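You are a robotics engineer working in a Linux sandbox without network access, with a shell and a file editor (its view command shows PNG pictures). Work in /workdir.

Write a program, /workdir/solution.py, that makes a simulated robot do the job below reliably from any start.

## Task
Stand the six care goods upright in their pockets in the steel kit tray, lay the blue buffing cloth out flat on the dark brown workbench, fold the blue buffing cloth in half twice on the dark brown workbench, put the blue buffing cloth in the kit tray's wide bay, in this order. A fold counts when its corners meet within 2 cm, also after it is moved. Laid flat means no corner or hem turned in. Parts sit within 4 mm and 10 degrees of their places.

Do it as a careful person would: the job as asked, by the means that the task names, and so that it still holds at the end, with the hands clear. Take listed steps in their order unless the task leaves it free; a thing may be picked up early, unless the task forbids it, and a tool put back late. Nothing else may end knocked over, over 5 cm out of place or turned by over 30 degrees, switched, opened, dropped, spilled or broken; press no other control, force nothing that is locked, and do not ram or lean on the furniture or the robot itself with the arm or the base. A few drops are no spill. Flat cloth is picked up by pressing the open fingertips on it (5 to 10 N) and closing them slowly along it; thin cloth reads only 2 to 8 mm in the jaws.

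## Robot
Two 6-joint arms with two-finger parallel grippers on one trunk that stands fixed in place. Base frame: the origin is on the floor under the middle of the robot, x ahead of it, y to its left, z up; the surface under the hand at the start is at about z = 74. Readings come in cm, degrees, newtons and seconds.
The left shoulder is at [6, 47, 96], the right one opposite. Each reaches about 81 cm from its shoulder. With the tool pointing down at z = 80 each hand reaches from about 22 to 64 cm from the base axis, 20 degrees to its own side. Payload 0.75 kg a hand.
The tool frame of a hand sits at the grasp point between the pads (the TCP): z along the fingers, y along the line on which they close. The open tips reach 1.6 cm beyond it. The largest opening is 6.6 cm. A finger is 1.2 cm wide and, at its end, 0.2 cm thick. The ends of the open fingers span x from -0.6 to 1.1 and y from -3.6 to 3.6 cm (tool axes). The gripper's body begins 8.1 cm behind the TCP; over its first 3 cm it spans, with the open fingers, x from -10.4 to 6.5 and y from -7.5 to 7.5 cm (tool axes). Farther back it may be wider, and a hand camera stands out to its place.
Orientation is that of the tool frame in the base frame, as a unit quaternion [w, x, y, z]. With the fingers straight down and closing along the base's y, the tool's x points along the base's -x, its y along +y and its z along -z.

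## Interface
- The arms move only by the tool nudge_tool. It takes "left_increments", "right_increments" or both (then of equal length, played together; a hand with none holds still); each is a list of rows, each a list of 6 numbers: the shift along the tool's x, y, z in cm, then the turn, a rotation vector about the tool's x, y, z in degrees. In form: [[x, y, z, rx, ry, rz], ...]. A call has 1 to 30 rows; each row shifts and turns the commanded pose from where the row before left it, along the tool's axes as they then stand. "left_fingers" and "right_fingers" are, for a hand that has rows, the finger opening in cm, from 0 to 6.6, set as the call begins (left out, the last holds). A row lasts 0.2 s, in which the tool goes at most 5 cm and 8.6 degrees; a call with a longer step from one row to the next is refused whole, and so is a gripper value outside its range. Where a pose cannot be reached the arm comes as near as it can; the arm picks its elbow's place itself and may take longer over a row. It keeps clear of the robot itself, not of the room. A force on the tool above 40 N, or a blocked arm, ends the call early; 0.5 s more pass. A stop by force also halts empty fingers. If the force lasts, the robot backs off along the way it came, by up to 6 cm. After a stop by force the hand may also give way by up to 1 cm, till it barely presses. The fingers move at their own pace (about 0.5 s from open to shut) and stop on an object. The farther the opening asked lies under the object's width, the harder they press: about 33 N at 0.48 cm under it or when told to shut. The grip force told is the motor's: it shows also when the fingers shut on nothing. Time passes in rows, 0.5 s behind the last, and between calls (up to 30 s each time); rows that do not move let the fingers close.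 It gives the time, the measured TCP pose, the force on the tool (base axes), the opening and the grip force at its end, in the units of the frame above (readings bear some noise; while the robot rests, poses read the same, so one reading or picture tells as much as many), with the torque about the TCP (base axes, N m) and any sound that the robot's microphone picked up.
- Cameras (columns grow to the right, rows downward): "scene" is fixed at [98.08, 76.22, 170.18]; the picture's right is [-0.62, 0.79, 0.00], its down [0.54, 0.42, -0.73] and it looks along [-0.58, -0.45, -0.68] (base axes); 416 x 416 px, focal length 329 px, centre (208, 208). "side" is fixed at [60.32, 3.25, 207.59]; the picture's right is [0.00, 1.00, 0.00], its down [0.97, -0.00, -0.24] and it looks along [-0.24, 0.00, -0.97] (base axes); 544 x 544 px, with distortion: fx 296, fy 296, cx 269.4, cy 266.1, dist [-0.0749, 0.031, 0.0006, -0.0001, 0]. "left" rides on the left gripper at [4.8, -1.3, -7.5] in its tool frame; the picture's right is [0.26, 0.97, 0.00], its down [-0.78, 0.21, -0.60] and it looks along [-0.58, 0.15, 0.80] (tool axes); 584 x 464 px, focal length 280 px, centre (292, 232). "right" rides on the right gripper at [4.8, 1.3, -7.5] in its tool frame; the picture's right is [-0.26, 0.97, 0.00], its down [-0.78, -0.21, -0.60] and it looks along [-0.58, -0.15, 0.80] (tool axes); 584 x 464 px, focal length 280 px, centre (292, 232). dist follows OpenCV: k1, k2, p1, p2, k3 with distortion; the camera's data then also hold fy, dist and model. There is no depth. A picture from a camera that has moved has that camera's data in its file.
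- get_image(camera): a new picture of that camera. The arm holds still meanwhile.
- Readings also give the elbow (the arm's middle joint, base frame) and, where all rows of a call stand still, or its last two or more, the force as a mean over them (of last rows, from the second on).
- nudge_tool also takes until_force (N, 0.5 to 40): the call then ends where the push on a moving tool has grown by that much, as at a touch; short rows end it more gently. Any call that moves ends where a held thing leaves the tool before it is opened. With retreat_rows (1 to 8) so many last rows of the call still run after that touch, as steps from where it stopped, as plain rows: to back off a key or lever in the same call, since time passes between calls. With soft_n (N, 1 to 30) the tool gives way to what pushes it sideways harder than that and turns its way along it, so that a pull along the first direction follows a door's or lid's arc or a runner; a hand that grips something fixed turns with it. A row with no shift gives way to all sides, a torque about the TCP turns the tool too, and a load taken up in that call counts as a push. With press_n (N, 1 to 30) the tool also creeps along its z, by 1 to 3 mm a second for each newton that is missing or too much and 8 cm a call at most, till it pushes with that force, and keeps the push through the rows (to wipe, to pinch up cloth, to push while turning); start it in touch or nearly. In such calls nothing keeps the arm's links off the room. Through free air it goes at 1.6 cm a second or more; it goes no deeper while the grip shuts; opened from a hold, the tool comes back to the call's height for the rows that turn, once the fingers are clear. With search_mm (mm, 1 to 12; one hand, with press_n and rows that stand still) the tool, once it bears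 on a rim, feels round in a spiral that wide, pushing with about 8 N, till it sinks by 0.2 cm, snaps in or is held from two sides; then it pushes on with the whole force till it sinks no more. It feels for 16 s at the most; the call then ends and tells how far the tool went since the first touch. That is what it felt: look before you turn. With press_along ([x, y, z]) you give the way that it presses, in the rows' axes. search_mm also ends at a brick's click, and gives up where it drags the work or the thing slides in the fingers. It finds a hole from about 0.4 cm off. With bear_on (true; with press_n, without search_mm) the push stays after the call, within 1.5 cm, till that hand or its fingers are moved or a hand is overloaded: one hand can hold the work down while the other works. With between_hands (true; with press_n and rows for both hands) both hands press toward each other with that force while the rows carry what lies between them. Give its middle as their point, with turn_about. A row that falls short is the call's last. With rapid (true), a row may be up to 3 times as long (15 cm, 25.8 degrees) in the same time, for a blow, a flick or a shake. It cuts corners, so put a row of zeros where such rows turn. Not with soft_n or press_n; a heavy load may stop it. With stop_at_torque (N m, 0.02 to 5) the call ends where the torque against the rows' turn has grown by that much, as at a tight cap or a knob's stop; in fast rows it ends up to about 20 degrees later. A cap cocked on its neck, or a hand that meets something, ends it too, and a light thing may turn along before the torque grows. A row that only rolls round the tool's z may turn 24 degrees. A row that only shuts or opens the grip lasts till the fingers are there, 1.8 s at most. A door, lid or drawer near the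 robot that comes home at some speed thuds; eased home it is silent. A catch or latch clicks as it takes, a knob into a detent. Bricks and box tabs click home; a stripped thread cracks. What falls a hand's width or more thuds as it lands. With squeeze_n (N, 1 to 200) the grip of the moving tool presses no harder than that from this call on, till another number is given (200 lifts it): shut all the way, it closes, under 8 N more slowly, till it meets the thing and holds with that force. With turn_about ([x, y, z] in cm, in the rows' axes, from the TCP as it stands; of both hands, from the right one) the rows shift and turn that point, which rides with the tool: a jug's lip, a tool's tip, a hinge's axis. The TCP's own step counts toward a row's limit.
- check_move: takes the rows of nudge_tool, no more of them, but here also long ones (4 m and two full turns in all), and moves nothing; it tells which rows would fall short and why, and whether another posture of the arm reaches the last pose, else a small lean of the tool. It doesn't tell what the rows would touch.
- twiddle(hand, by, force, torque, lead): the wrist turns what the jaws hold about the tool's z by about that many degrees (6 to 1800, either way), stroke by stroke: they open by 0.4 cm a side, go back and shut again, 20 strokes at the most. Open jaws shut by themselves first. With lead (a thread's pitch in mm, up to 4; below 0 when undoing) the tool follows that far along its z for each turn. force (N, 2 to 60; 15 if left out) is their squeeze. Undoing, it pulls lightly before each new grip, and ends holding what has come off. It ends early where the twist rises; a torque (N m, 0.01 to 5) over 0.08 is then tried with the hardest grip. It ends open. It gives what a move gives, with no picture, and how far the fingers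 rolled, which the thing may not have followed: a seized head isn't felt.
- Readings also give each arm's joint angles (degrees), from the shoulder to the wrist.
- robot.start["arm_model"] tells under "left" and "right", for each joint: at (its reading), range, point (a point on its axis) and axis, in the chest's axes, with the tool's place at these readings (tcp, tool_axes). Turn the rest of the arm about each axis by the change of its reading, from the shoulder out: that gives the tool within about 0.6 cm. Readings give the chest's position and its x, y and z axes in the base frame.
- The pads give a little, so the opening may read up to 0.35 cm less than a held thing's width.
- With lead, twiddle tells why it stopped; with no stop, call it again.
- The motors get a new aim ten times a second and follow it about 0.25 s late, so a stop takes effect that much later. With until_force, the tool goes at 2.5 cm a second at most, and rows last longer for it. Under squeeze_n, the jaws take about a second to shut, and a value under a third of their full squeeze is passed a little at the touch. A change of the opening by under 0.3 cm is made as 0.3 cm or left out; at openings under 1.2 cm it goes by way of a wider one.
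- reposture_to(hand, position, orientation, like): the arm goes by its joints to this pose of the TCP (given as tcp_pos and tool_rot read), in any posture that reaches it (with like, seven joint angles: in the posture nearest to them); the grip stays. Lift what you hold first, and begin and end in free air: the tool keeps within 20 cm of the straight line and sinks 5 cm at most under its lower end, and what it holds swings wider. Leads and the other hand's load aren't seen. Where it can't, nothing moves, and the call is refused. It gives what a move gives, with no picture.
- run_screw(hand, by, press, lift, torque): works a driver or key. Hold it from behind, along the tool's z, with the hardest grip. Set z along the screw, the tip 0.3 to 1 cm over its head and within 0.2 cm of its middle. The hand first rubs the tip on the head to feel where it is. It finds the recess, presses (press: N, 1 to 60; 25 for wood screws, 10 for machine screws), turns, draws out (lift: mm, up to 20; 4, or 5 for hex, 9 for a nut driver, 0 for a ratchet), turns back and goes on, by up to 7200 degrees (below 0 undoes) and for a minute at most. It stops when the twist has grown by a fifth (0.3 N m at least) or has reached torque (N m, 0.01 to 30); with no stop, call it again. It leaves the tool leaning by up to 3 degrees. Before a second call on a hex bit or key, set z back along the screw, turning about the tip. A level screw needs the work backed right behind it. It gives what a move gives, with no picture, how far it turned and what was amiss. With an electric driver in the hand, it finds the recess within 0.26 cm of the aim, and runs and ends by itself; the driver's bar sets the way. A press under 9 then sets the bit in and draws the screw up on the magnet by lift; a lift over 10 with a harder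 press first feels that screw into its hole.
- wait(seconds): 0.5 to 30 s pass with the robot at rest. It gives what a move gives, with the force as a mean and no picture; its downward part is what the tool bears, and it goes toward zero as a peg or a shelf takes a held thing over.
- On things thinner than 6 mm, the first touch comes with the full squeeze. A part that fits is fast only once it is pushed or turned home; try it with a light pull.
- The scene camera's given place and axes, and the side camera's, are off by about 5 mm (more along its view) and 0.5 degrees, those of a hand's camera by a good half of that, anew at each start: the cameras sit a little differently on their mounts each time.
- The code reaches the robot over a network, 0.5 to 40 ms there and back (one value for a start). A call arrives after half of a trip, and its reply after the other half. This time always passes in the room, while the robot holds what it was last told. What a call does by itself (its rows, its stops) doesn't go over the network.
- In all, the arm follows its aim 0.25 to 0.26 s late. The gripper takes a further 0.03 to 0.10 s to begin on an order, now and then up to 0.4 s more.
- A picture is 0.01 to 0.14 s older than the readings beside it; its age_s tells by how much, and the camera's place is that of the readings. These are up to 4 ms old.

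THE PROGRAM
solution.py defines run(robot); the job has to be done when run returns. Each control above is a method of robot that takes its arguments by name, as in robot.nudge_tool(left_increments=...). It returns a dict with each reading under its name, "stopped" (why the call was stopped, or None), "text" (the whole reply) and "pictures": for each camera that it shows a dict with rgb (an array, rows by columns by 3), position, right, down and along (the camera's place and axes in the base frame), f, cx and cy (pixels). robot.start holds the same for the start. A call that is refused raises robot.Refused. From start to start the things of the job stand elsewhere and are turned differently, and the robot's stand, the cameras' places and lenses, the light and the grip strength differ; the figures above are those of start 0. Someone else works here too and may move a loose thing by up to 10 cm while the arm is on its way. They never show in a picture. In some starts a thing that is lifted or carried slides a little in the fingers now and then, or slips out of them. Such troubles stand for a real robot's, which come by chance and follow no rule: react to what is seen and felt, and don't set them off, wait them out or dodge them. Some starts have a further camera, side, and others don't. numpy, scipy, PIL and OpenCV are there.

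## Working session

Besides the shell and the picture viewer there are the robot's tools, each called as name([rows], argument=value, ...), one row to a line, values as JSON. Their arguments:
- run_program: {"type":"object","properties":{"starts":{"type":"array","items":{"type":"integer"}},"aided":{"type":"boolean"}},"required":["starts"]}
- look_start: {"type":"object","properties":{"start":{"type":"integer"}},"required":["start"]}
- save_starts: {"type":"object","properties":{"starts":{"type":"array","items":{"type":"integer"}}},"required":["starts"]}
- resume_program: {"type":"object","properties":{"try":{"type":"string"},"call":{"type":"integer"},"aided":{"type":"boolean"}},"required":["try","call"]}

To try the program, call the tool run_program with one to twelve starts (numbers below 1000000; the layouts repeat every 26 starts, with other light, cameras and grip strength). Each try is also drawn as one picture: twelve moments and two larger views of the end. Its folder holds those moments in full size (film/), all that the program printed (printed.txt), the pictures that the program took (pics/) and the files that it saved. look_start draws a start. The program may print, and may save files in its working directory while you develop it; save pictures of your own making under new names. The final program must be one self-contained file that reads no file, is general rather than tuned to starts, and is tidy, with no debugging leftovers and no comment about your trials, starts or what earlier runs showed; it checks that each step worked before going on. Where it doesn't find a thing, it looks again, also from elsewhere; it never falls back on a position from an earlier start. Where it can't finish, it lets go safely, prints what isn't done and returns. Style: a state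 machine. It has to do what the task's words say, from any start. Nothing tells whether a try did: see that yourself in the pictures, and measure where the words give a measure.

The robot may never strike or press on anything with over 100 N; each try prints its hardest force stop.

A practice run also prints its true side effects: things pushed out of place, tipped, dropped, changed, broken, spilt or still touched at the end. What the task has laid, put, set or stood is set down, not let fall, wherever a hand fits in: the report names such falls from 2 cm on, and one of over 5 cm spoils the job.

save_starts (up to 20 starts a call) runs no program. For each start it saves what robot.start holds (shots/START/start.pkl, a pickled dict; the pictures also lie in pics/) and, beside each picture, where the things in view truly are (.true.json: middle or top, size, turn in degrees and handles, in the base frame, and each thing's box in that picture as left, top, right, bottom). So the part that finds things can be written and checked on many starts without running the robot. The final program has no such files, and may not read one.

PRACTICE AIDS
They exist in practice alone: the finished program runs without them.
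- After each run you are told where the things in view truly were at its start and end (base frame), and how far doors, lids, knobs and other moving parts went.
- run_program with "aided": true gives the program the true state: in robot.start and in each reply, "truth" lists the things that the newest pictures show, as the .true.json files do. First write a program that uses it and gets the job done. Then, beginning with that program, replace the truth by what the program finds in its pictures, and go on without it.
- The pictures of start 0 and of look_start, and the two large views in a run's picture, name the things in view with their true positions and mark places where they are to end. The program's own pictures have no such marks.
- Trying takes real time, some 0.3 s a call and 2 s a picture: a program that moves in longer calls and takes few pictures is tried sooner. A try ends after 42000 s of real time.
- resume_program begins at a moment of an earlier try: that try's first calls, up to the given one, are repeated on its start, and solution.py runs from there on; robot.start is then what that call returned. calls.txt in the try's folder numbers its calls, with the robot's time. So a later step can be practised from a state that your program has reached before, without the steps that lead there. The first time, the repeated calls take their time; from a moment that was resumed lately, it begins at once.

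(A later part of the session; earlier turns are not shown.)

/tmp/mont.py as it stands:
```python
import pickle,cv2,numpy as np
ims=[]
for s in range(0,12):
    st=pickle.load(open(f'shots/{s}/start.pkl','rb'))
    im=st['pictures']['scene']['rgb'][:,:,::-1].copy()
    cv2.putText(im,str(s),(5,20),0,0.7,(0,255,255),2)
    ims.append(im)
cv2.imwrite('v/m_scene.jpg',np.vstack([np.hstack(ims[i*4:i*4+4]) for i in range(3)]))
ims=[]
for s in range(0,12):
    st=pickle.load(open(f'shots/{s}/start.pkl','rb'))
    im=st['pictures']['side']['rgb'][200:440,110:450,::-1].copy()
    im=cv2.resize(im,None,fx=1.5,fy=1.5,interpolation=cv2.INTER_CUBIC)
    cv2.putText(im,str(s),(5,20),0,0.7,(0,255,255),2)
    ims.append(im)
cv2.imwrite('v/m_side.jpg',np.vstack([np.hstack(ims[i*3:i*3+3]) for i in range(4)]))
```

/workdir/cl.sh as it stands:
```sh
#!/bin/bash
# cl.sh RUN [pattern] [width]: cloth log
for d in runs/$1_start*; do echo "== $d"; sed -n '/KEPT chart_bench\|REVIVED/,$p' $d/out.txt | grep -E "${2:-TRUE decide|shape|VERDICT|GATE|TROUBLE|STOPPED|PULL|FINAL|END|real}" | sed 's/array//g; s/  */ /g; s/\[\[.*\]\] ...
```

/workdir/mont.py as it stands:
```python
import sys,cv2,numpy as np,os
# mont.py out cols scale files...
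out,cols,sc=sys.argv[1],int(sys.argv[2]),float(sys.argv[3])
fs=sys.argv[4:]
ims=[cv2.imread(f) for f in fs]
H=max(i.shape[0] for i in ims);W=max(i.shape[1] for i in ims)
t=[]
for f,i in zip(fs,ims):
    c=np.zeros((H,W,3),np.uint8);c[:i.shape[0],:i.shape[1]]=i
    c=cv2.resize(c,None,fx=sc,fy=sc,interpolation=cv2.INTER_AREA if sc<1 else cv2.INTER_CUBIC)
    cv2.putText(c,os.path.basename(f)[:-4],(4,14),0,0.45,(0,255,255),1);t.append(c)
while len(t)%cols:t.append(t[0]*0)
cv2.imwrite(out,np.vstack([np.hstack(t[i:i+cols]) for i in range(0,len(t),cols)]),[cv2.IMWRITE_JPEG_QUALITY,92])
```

```bash
cd /workdir && ./cl.sh 125 'TRUE decide|shape|GATE|TROUBLE|STOPPED|PULL|END|real|SPREAD|iron|FOLD| plan|line|touch|slid|TRUE (arch|in|shut|mid|down|free)' 130 | sed 's/\[(.*)\] lay/lay/'
```

```text
== runs/125_start12
[62 129s] open 0.19 top 81.4 gaps [ 3.8 8.4 9.6 19. 20. 26. ] level 26.0
[62 129s] shape [13.88 25.46] [11.97 5.82]
[62 129s] SPREAD area 227 []
[62 129s] PULL [([51.8 , 7.64, 74. ])] left [38.5 11. ] 90 1 spin 117 cost 1.5
[76 164s] iron [True]
[86 178s] open 0.37 top 78.5 gaps [12.7 13.3 18.7 25.2 25.6 37.2] level 37.2
[86 178s] shape [16.4 39.2] [11.7 3.11]
[86 178s] SPREAD area 429 [(7.5, ([40., 31.]), ([44., -5.])), (10.8, ([35., 34.]), ([44., -5.])), (11.2, ([32., 33.]), ([44., -5.]
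[86 178s] plan [34.6 34.4] [43.4 -4.8] lay [40. -5.5] 0 1 hang 22.0 cost 
[108 216s] iron [True, True]
[125 247s] open 0.52 top 76.5 gaps [19.4 21. 21.5 34.2 38.1 42.5] level 42.5
[125 247s] shape [21.45 45.17] [6.82 7.61]
[125 247s] SPREAD area 623 [(1.9, ([ 32., -14.]), ([53., 18.])), (3.2, ([ 32., -14.]), ([56., 15.])), (9.5, ([37., 8.]), ([ 51., -
[125 247s] plan [52.51 18.4 ] [ 32.2 -13.65] lay [ 41.5 -11.5] 0 -1 h
[146 284s] iron [True, True]
[160 306s] open 0.95 top 76.1 gaps [26.2 28.4 36.4 39.4 45.2 48. ] level 48.0
[160 306s] shape [29.54 39.92] [1.2 1.29]
[160 306s] SPREAD area 1124 [(0.8, ([ 25., -29.]), ([27., 9.])), (1.6, ([55., 8.]), ([ 52., -30.])), (6.2, ([27., 9.]), ([55., 8.]
[160 306s] plan [26.81 9.4 ] [ 24.8 -29.39] lay [ 41.5 -11.5] 0 -1 han
[182 342s] iron [True, True]
[196 362s] open 0.98 top 75.4 gaps [25.8 29.1 36.6 39.4 45.1 48.4] level 48.4
[196 362s] shape [29.85 39.64] [0.49 2.11]
[196 362s] SPREAD area 1151 [(0.6, ([ 25., -28.]), ([27., 11.])), (2.4, ([56., 9.]), ([ 52., -29.])), (5.8, ([27., 11.]), ([56., 9
[196 362s] plan [27.49 10.8 ] [ 25.4 -27.98] lay [ 41.5 -11.5] 0 -1 ha
[218 400s] iron [True, True]
[232 423s] open 1.0 top 75.4 gaps [25.9 27.8 36.9 37.5 42.3 49.1] level 49.1
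[232 423s] shape [30.19 40.14] [0.24 2.25]
[232 423s] SPREAD area 1167 [(1.3, ([ 24., -31.]), ([26., 7.])), (2.8, ([56., 7.]), ([ 51., -32.])), (3.4, ([ 24., -31.]), ([29., 
[232 423s] plan [26.2 7.09] [ 24.4 -30.86] lay [ 41.5 -11.5] 0 -1 hang
[254 462s] iron [True, True]
[268 484s] open 1.0 top 75.4 gaps [26. 27.4 37.1 38.4 42.9 49.4] level 49.4
[268 484s] shape [29.94 39.99] [0.39 2.11]
[268 484s] SPREAD area 1169 [(1.5, ([ 26., -30.]), ([26., 8.])), (2.2, ([ 26., -30.]), ([28., 10.])), (2.9, ([55., 10.]), ([ 53., 
[268 484s] plan [26.04 8.24] [ 26.08 -29.6 ] lay [ 41.5 -11.5] 0 -1 hang
[290 521s] iron [True, True]
[304 543s] open 0.99 top 75.5 gaps [26. 28.1 37.1 38.3 43. 49.5] level 49.5
[304 543s] shape [29.76 40.18] [0.42 2.11]
[305 548s] END [] {'spread': 7, 'pull': 1}
[305 548s] real 936.3755478858948
== runs/125_start20
[63 144s] open 0.19 top 80.4 gaps [ 4.4 9.5 9.7 19.6 20.8 26.9] level 26.9
[63 144s] shape [12.94 26.28] [12.34 3.88]
[63 144s] SPREAD area 225 []
[63 144s] PULL [([28. , -9.19, 74. ])] right [ 37. -19.] 96 1 spin -88 cost 0.8
[73 170s] iron [True]
[85 183s] open 0.41 top 77.7 gaps [12.8 17.3 22.3 33.6 34.5 42.3] level 42.3
[85 183s] shape [16.47 42.48] [9.47 4.84]
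[85 183s] SPREAD area 476 [(8.0, ([ 33., -34.]), ([37., 2.])), (8.6, ([ 33., -34.]), ([33., 2.])), (10.1, ([29., -8.]), ([ 50., -3
[85 183s] plan [33.8 2.6] [ 49.2 -37. ] lay [41.5 -8.5] 0 1 hang 22.0 c
[107 223s] iron [True, True]
[120 249s] open 0.62 top 76.7 gaps [17.3 21.5 28.7 36.9 38. 44.7] level 44.7
[120 249s] shape [29.13 42.13] [9.36 3.82]
[120 249s] SPREAD area 736 [(6.1, ([ 31., -17.]), ([51., 18.])), (6.4, ([ 31., -17.]), ([56., 13.])), (8.1, ([ 31., -17.]), ([ 57.
[120 249s] plan [50.8 17.6] [ 56.2 -28.6] lay [41.5 -8.5] 0 1 hang 22.
[143 286s] iron [True, True]
[156 312s] open 0.61 top 76.4 gaps [17.3 21.5 28.8 37.8 37.9 45.7] level 45.7
[156 312s] shape [25.92 46.37] [7.15 7.12]
[156 312s] SPREAD area 717 [(5.2, ([39., 5.]), ([ 57., -28.])), (6.2, ([ 32., -16.]), ([50., 17.])), (6.6, ([ 32., -16.]), ([58., 
[156 312s] PULL [([ 31.81, -15.61, 74. ])] right [ 37. -17.5] 90 -1 spin 74 cost 0.7
[170 342s] iron [True]
[184 364s] open 0.53 top 77.0 gaps [18. 22.7 22.7 27.1 36.3 45.1] level 45.1
[184 364s] shape [23.8 44.13] [7.49 8.8 ]
[184 364s] SPREAD area 599 [(5.0, ([23., -1.]), ([ 38., -35.])), (6.4, ([22., -4.]), ([ 38., -35.])), (8.1, ([ 32., -31.]), ([23.,
[184 364s] plan [23.13 -1.07] [ 37.71 -34.8 ] lay [44.5 -8.5] 24 -1 ha
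[208 408s] iron [True, True]
[222 430s] open 0.81 top 76.8 gaps [19.9 29.5 30.6 36. 38.8 46.7] level 46.7
[222 430s] shape [29.6 38.54] [6.28 2.57]
[222 430s] SPREAD area 928 [(3.8, ([24., 2.]), ([ 38., -33.])), (5.9, ([24., 2.]), ([52., 10.])), (7.0, ([52., 10.]), ([ 58., -17.
[222 430s] plan [24.45 2.25] [ 38.42 -33.38] lay [44.5 -8.5] 24 -1 ha
[243 467s] iron [True, True]
[259 493s] open 0.94 top 76.3 gaps [25.4 25.8 36.9 39.2 45.1 46.5] level 46.5
[259 493s] shape [29.59 39.72] [1.68 2.46]
[259 493s] SPREAD area 1089 [(2.4, ([48., 13.]), ([ 60., -23.])), (3.2, ([ 37., -32.]), ([23., 4.])), (9.6, ([23., 4.]), ([48., 13
[259 493s] plan [47.93 13.4 ] [ 60.4 -22.73] lay [43. -2.5] 0 1 hang 2
[284 532s] iron [True, True]
[301 563s] open 0.99 top 75.1 gaps [27.9 29. 38.4 38.9 47.2 48.8] level 48.8
[301 563s] shape [29.6 39.73] [0.42 1.1 ]
[301 563s] FOLD1 lay [ 35.5 -23.5] 12 -1 cost 2.1
[303 566s] line 0.63 at 0.35
[309 581s] line 0.64 at -0.24
[329 623s] open 0.5 top 75.5 gaps [ 0.8 2.3 37.3 38.1 38.7 39.5] level 39.5
[329 623s] shape [15.14 40.11] [7.81 1.01]
[329 623s] shape [15.14 40.11] [0.47 1.01]
[329 623s] FOLD2 [ 47.01 -41.18] [38.68 -2.43] -90 10 0.0
[343 640s] TRUE arch in [-1.1 -0.4 38.2 36.7] side [6.4 6. 7.7 6.1] z [0.1 0.3 0.1 0.3] top 76.1 max 39.3
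[344 642s] touch [-1.73 -0.12] [-6. -4.4 18.3]
[345 644s] slid [-0.23 -0.02] [ 3.6 -10.2 8.3]
[347 645s] TRUE in in [-0.5 0.1 38.2 36.7] side [4.5 5.3 7.7 6.1] z [0.1 0.1 0.1 0.3] top 77.5 max 38.8
[349 647s] TRUE shut 0.26 in [-0.7 0.2 38.2 36.7] side [4.4 5.4 7.7 6.1] z [0.1 0.1 0.1 0.3] top 77.3 max 39.0
[351 650s] TRUE mid in [15.4 15.2 38.2 36.7] side [3.3 4.1 7.7 6.1] z [13.2 14.5 0.1 0.3] top 93.0 max 27.3
[353 654s] TRUE down in [32.8 38.3 38.3 36.8] side [6.5 7.7 7.7 6.1] z [3.4 3.5 0.1 0.2] top 78.4 max 6.5
[356 657s] TRUE free in [40.6 40.8 38.3 36.8] side [8.7 8.4 7.8 6.1] z [2.3 1. 0.1 0.2] top 77.3 max 5.1
[361 663s] open 0.27 top 77.3 gaps [1.3 2.3 2.8 3.3 4.7 5.1] level 4.6
[361 663s] shape [16.31 20.97] [12.57 1.29]
[361 663s] shape [16.31 20.97] [0.77 1.29]
[361 663s] GATE quarter
[362 668s] END [] {'spread': 7, 'pull': 2, 'first fold': 1, 'second fold': 1}
[362 668s] real 1120.7589464187622
== runs/125_start3
[65 156s] open 0.21 top 79.8 gaps [ 2.8 8. 8.7 18.9 20.5 24.2] level 24.2
[65 156s] shape [14.48 24.59] [12.23 5.46]
[65 156s] SPREAD area 234 []
[65 156s] PULL [([33.88, 19.6 , 74. ])] left [38.5 11. ] 90 1 spin -5 cost 0.7
[75 188s] iron [True]
[85 201s] open 0.36 top 78.6 gaps [ 3. 13.9 19.5 19.8 33.4 33.6] level 33.6
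[85 201s] shape [19.71 36.9 ] [8.96 4.93]
[85 201s] SPREAD area 443 [(9.3, ([41., -5.]), ([35., 32.])), (10.3, ([31., 2.]), ([35., 32.])), (11.2, ([35., 32.]), ([44., -4.])
[85 201s] plan [35. 31.8] [41.6 -5.2] lay [41.5 -5.5] 0 1 hang 22.0 cost 
[109 240s] iron [True, True]
[124 268s] open 0.39 top 77.1 gaps [10.9 20.8 24.5 31. 31.6 37.8] level 37.8
[124 268s] shape [23.06 38.02] [9.16 5.33]
[124 268s] SPREAD area 467 [(5.0, ([ 33., -17.]), ([56., 11.])), (7.8, ([ 33., -17.]), ([49., 10.])), (8.2, ([56., 11.]), ([ 56., 
[124 268s] plan [55.6 11.4] [ 52.4 -26.6] lay [41.5 -5.5] 0 1 hang 22.
[145 303s] iron [True, True]
[160 331s] open 0.41 top 77.4 gaps [10.4 17.8 26. 28.2 30. 37.2] level 37.2
[160 331s] shape [23. 38.55] [9.89 5.12]
[160 331s] SPREAD area 477 [(5.6, ([33., -9.]), ([56., 16.])), (8.4, ([56., 16.]), ([ 55., -22.])), (9.9, ([33., -9.]), ([48., 14.
[160 331s] PULL [([42.83, 4.77, 74. ])] left [38.5 11. ] 90 1 spin -61 cost 1.2
[167 348s] STOPPED nudge_tool stopped in row 3 (left hand): the held thing left the tool; the commanded pose is now the measured o
[171 364s] iron [True]
[183 384s] open 0.4 top 77.5 gaps [10.7 17.3 25.9 27.2 27.7 36.8] level 36.8
[183 384s] shape [26.73 35.15] [9.84 5.76]
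[183 384s] SPREAD area 501 [(7.2, ([33., -9.]), ([55., 16.])), (7.3, ([55., 16.]), ([ 56., -22.])), (10.0, ([48., 13.]), ([ 56., -
[183 384s] plan [55.2 16.2] [ 51.2 -23.2] lay [41.5 -5.5] 0 1 hang 22
[202 417s] iron [True, True]
[217 444s] open 0.44 top 77.2 gaps [ 5.8 19. 23.9 26.3 30.1 35.5] level 35.5
[217 444s] shape [23.54 39.22] [10.59 6.02]
[217 444s] SPREAD area 519 [(4.0, ([ 34., -15.]), ([54., 12.])), (6.6, ([54., 12.]), ([ 57., -26.])), (12.3, ([ 34., -15.]), ([ 57
[217 444s] plan [53.58 12.4 ] [ 33.8 -15.39] lay [41.5 0.5] -6 -1 ha
[242 484s] iron [True, True]
[257 511s] open 0.41 top 78.9 gaps [11.5 22.6 26.9 27.4 30.2 30.4] level 30.4
[257 511s] shape [27.32 34.72] [11.39 6.37]
[257 511s] SPREAD area 470 [(7.4, ([ 22., -17.]), ([30., 22.])), (9.2, ([30., 22.]), ([47., -6.])), (9.5, ([22., 10.]), ([47., -6.
[257 511s] PULL [([47. , -5.7, 74. ])] right [ 41.5 -19. ] 102 -1 spin -83 cost 0.9
[266 536s] iron [True]
[276 549s] open 0.37 top 78.3 gaps [ 3.6 18.3 18.6 20.1 33.6 33.7] level 33.7
[276 549s] shape [17.03 36.66] [10.22 4.03]
[276 549s] SPREAD area 440 [(3.7, ([49., -2.]), ([ 48., -37.])), (5.2, ([ 45., -39.]), ([33., -3.])), (5.7, ([ 42., -37.]), ([33.,
[276 549s] plan [49.2 -2.21] [ 48.31 -37.29] lay [41.5 3.5] -6 1 ha
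[299 590s] iron [True, True]
[311 608s] open 0.53 top 76.9 gaps [ 3.6 26.2 35. 36.2 36.3 37.3] level 37.3
[311 608s] shape [26.02 40.62] [8.31 3.75]
[312 614s] END [] {'spread': 8, 'pull': 3}
[312 614s] real 967.6412432193756
== runs/125_start9
[58 130s] open 0.21 top 80.1 gaps [ 4.9 8.5 8.8 18. 20. 25.4] level 25.4
[58 130s] shape [14.87 24.69] [12.12 5.58]
[58 130s] SPREAD area 255 []
[58 130s] PULL [([30.45, 1. , 74. ])] right [ 40. -17.5] 90 -1 spin 83 cost 0.9
[71 161s] iron [True]
[83 179s] open 0.5 top 77.1 gaps [12. 19.3 22.9 33.8 35.9 43.2] level 43.2
[83 179s] shape [20.03 44.6 ] [10.28 5.03]
[83 179s] SPREAD area 586 [(7.3, ([51., -2.]), ([ 41., -40.])), (7.3, ([ 38., -38.]), ([51., -2.])), (10.1, ([33., 4.]), ([ 51., -
[83 179s] plan [33.4 4.6] [ 41.2 -39.8] lay [ 41.5 -13. ] 0 1 hang 22.0 
[103 214s] iron [True, True]
[117 236s] open 0.41 top 77.2 gaps [12.7 20.4 24.7 32.6 36.6 45. ] level 45.0
[117 236s] shape [19.41 45.69] [11.58 9.88]
[117 236s] SPREAD area 483 [(2.4, ([38., -5.]), ([ 58., -37.])), (5.7, ([ 50., -35.]), ([38., -5.])), (15.3, ([57., 6.]), ([ 58., 
[117 236s] plan [37.8 -5.46] [ 57.8 -36.58] lay [43. -7.] -6 -1 han
[138 273s] iron [True, True]
[153 301s] open 0.7 top 77.4 gaps [10.9 27.8 37.5 37.6 39.7 42.9] level 42.9
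[153 301s] shape [27.97 38.38] [5.07 3.63]
[153 301s] SPREAD area 826 [(3.2, ([55., 8.]), ([ 41., -27.])), (5.8, ([ 28., -25.]), ([28., 13.])), (6.9, ([ 25., -19.]), ([28., 
[153 301s] PULL [([ 41.36, -27.2 , 74. ])] right [ 43. -17.5] 102 -1 spin -6 cost 0.3
[163 315s] TROUBLE pull the right hand does not get hold of the cloth
[173 330s] open 0.69 top 77.4 gaps [11.6 28. 35.4 37.7 39.5 41.8] level 41.8
[173 330s] shape [27.66 38.65] [4.87 4.41]
[173 330s] SPREAD area 811 [(4.2, ([55., 8.]), ([ 42., -26.])), (5.5, ([ 28., -25.]), ([28., 13.])), (6.3, ([ 26., -20.]), ([28., 
[173 330s] PULL [([28. , 12.93, 74. ])] right [ 43. -19.] 102 1 spin -30 cost 0.5
[182 358s] iron [True]
[194 375s] open 0.45 top 76.5 gaps [16.3 17.5 18.3 29.5 35.8 46.3] level 46.3
[194 375s] shape [16.18 45.64] [10.82 6.76]
[194 375s] SPREAD area 505 [(7.4, ([ 37., -41.]), ([43., -2.])), (12.0, ([43., -2.]), ([ 43., -43.])), (12.7, ([34., 1.]), ([ 52.,
[194 375s] plan [36.2 2. ] [ 42.6 -43.2] lay [ 41.5 -13. ] 0 1 hang 22.0 co
[218 416s] iron [True, True]
[232 438s] open 0.54 top 75.9 gaps [18. 20.4 27.1 36.6 37.8 48.9] level 48.9
[232 438s] shape [23.42 49.02] [8.32 9.15]
[232 438s] SPREAD area 628 [(3.0, ([ 34., -19.]), ([54., 14.])), (4.0, ([ 34., -19.]), ([56., 10.])), (9.6, ([ 55., -35.]), ([ 34.
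[232 438s] plan [53.54 13.74] [ 33.8 -18.78] lay [43. -7.] -6 -1 han
[253 473s] iron [True, True]
[268 500s] open 0.97 top 75.5 gaps [28.7 29.3 38.9 39.4 47.7 49.7] level 49.7
[268 500s] shape [29.84 40.38] [1.07 0.57]
[268 500s] FOLD1 lay [ 35.5 -25. ] 6 -1 cost 3.7
[270 503s] line 0.61 at -0.36
[276 514s] line 0.62 at 0.44
[290 546s] open 0.5 top 75.9 gaps [ 0.9 0.9 38.8 39.4 39.8 40.3] level 40.3
[290 546s] shape [15.23 40.41] [7.9 0.77]
[290 546s] shape [15.23 40.41] [0.68 0.77]
[290 546s] FOLD2 [ 45.07 -44.38] [41.08 -4.44] -90 0 0.0
[302 564s] TRUE arch in [39.4 38.5 -0.9 -0.2] side [6.6 6.6 5.8 5.1] z [0.1 0.3 0.3 0.4] top 75.9 max 40.3
[303 566s] touch [-1.59 0.29] [-9.7 -4.8 22.6]
[304 567s] slid [0.84 0.38] [ 1.4 -1.4 -0.1]
[306 569s] TRUE in in [39.4 38.5 -0.6 0.2] side [6.6 6.6 5.5 4.6] z [0.1 0.3 0.1 0.7] top 77.2 max 40.0
[308 570s] TRUE shut 0.24 in [39.4 38.5 -0.9 0.3] side [6.6 6.6 6.4 5. ] z [0.1 0.3 0.4 1.1] top 76.7 max 40.3
[310 573s] TRUE mid in [39.4 38.5 15.6 16.9] side [6.6 6.6 6.7 5.6] z [ 0.1 0.3 17.3 17. ] top 92.6 max 29.4
[312 577s] TRUE down in [39.4 38.6 40.1 35.5] side [6.6 6.9 5.3 5.7] z [0.1 0.2 2.9 1. ] top 77.3 max 5.0
[315 580s] TRUE free in [39.4 38.6 40.8 35.5] side [6.6 7. 5.3 5.9] z [0.1 0.2 1.3 1.1] top 77.7 max 5.3
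[320 586s] open 0.26 top 77.7 gaps [0.9 2.3 3. 3.4 4. 5.3] level 5.3
[320 586s] shape [15.23 21.93] [12.7 1.31]
[320 586s] shape [15.23 21.93] [0.97 1.31]
[320 586s] GATE quarter
[321 591s] END [] {'spread': 7, 'pull': 3, 'trouble': 1, 'first fold': 1, 'second fold': 1}
[321 591s] real 929.1022493839264
```

```bash
cd /workdir && python3 mont.py v/a.jpg 7 0.9 runs/125_start*/sheet_*.jpg; ls runs/125_start*/; wc -l src/*.py
```

```text
runs/125_start12/:
calls.txt
ck_125.pkz
ck_160.pkz
ck_196.pkz
ck_232.pkz
ck_268.pkz
ck_304.pkz
ck_40.pkz
ck_62.pkz
ck_86.pkz
film
film.png
log.pkl
out.txt
pics
printed.txt
sheet_0062.jpg
sheet_0086.jpg
sheet_0125.jpg
sheet_0160.jpg
sheet_0196.jpg
sheet_0232.jpg
sheet_0268.jpg
sheet_0304.jpg
solution.py

runs/125_start20/:
calls.txt
ck_120.pkz
ck_156.pkz
ck_184.pkz
ck_222.pkz
ck_259.pkz
ck_301.pkz
ck_329.pkz
ck_41.pkz
ck_63.pkz
ck_85.pkz
film
film.png
log.pkl
out.txt
pics
printed.txt
sheet_0063.jpg
sheet_0085.jpg
sheet_0120.jpg
sheet_0156.jpg
sheet_0184.jpg
sheet_0222.jpg
sheet_0259.jpg
sheet_0301.jpg
sheet_0329.jpg
sheet_0361.jpg
solution.py

runs/125_start3/:
calls.txt
ck_124.pkz
ck_160.pkz
ck_183.pkz
ck_217.pkz
ck_257.pkz
ck_276.pkz
ck_311.pkz
ck_41.pkz
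ck_65.pkz
ck_85.pkz
film
film.png
log.pkl
out.txt
pics
printed.txt
sheet_0065.jpg
sheet_0085.jpg
sheet_0124.jpg
sheet_0160.jpg
sheet_0183.jpg
sheet_0217.jpg
sheet_0257.jpg
sheet_0276.jpg
sheet_0311.jpg
solution.py

runs/125_start9/:
calls.txt
ck_117.pkz
ck_153.pkz
ck_173.pkz
ck_194.pkz
ck_232.pkz
ck_268.pkz
ck_290.pkz
ck_40.pkz
ck_58.pkz
ck_83.pkz
film
film.png
log.pkl
out.txt
pics
printed.txt
sheet_0058.jpg
sheet_0083.jpg
sheet_0117.jpg
sheet_0153.jpg
sheet_0173.jpg
sheet_0194.jpg
sheet_0232.jpg
sheet_0268.jpg
sheet_0290.jpg
sheet_0320.jpg
solution.py
   182 src/a_base.py
   192 src/b_cam.py
   370 src/c_arm.py
   289 src/d_tray.py
    36 src/dev.py
    86 src/dev2.py
   130 src/dev3.py
   224 src/e_goods.py
   351 src/f_plan.py
   157 src/g_sheet.py
   324 src/h_hold.py
   292 src/i_lay.py
   384 src/j_job.py
   279 src/k_cloth.py
  3296 total
```

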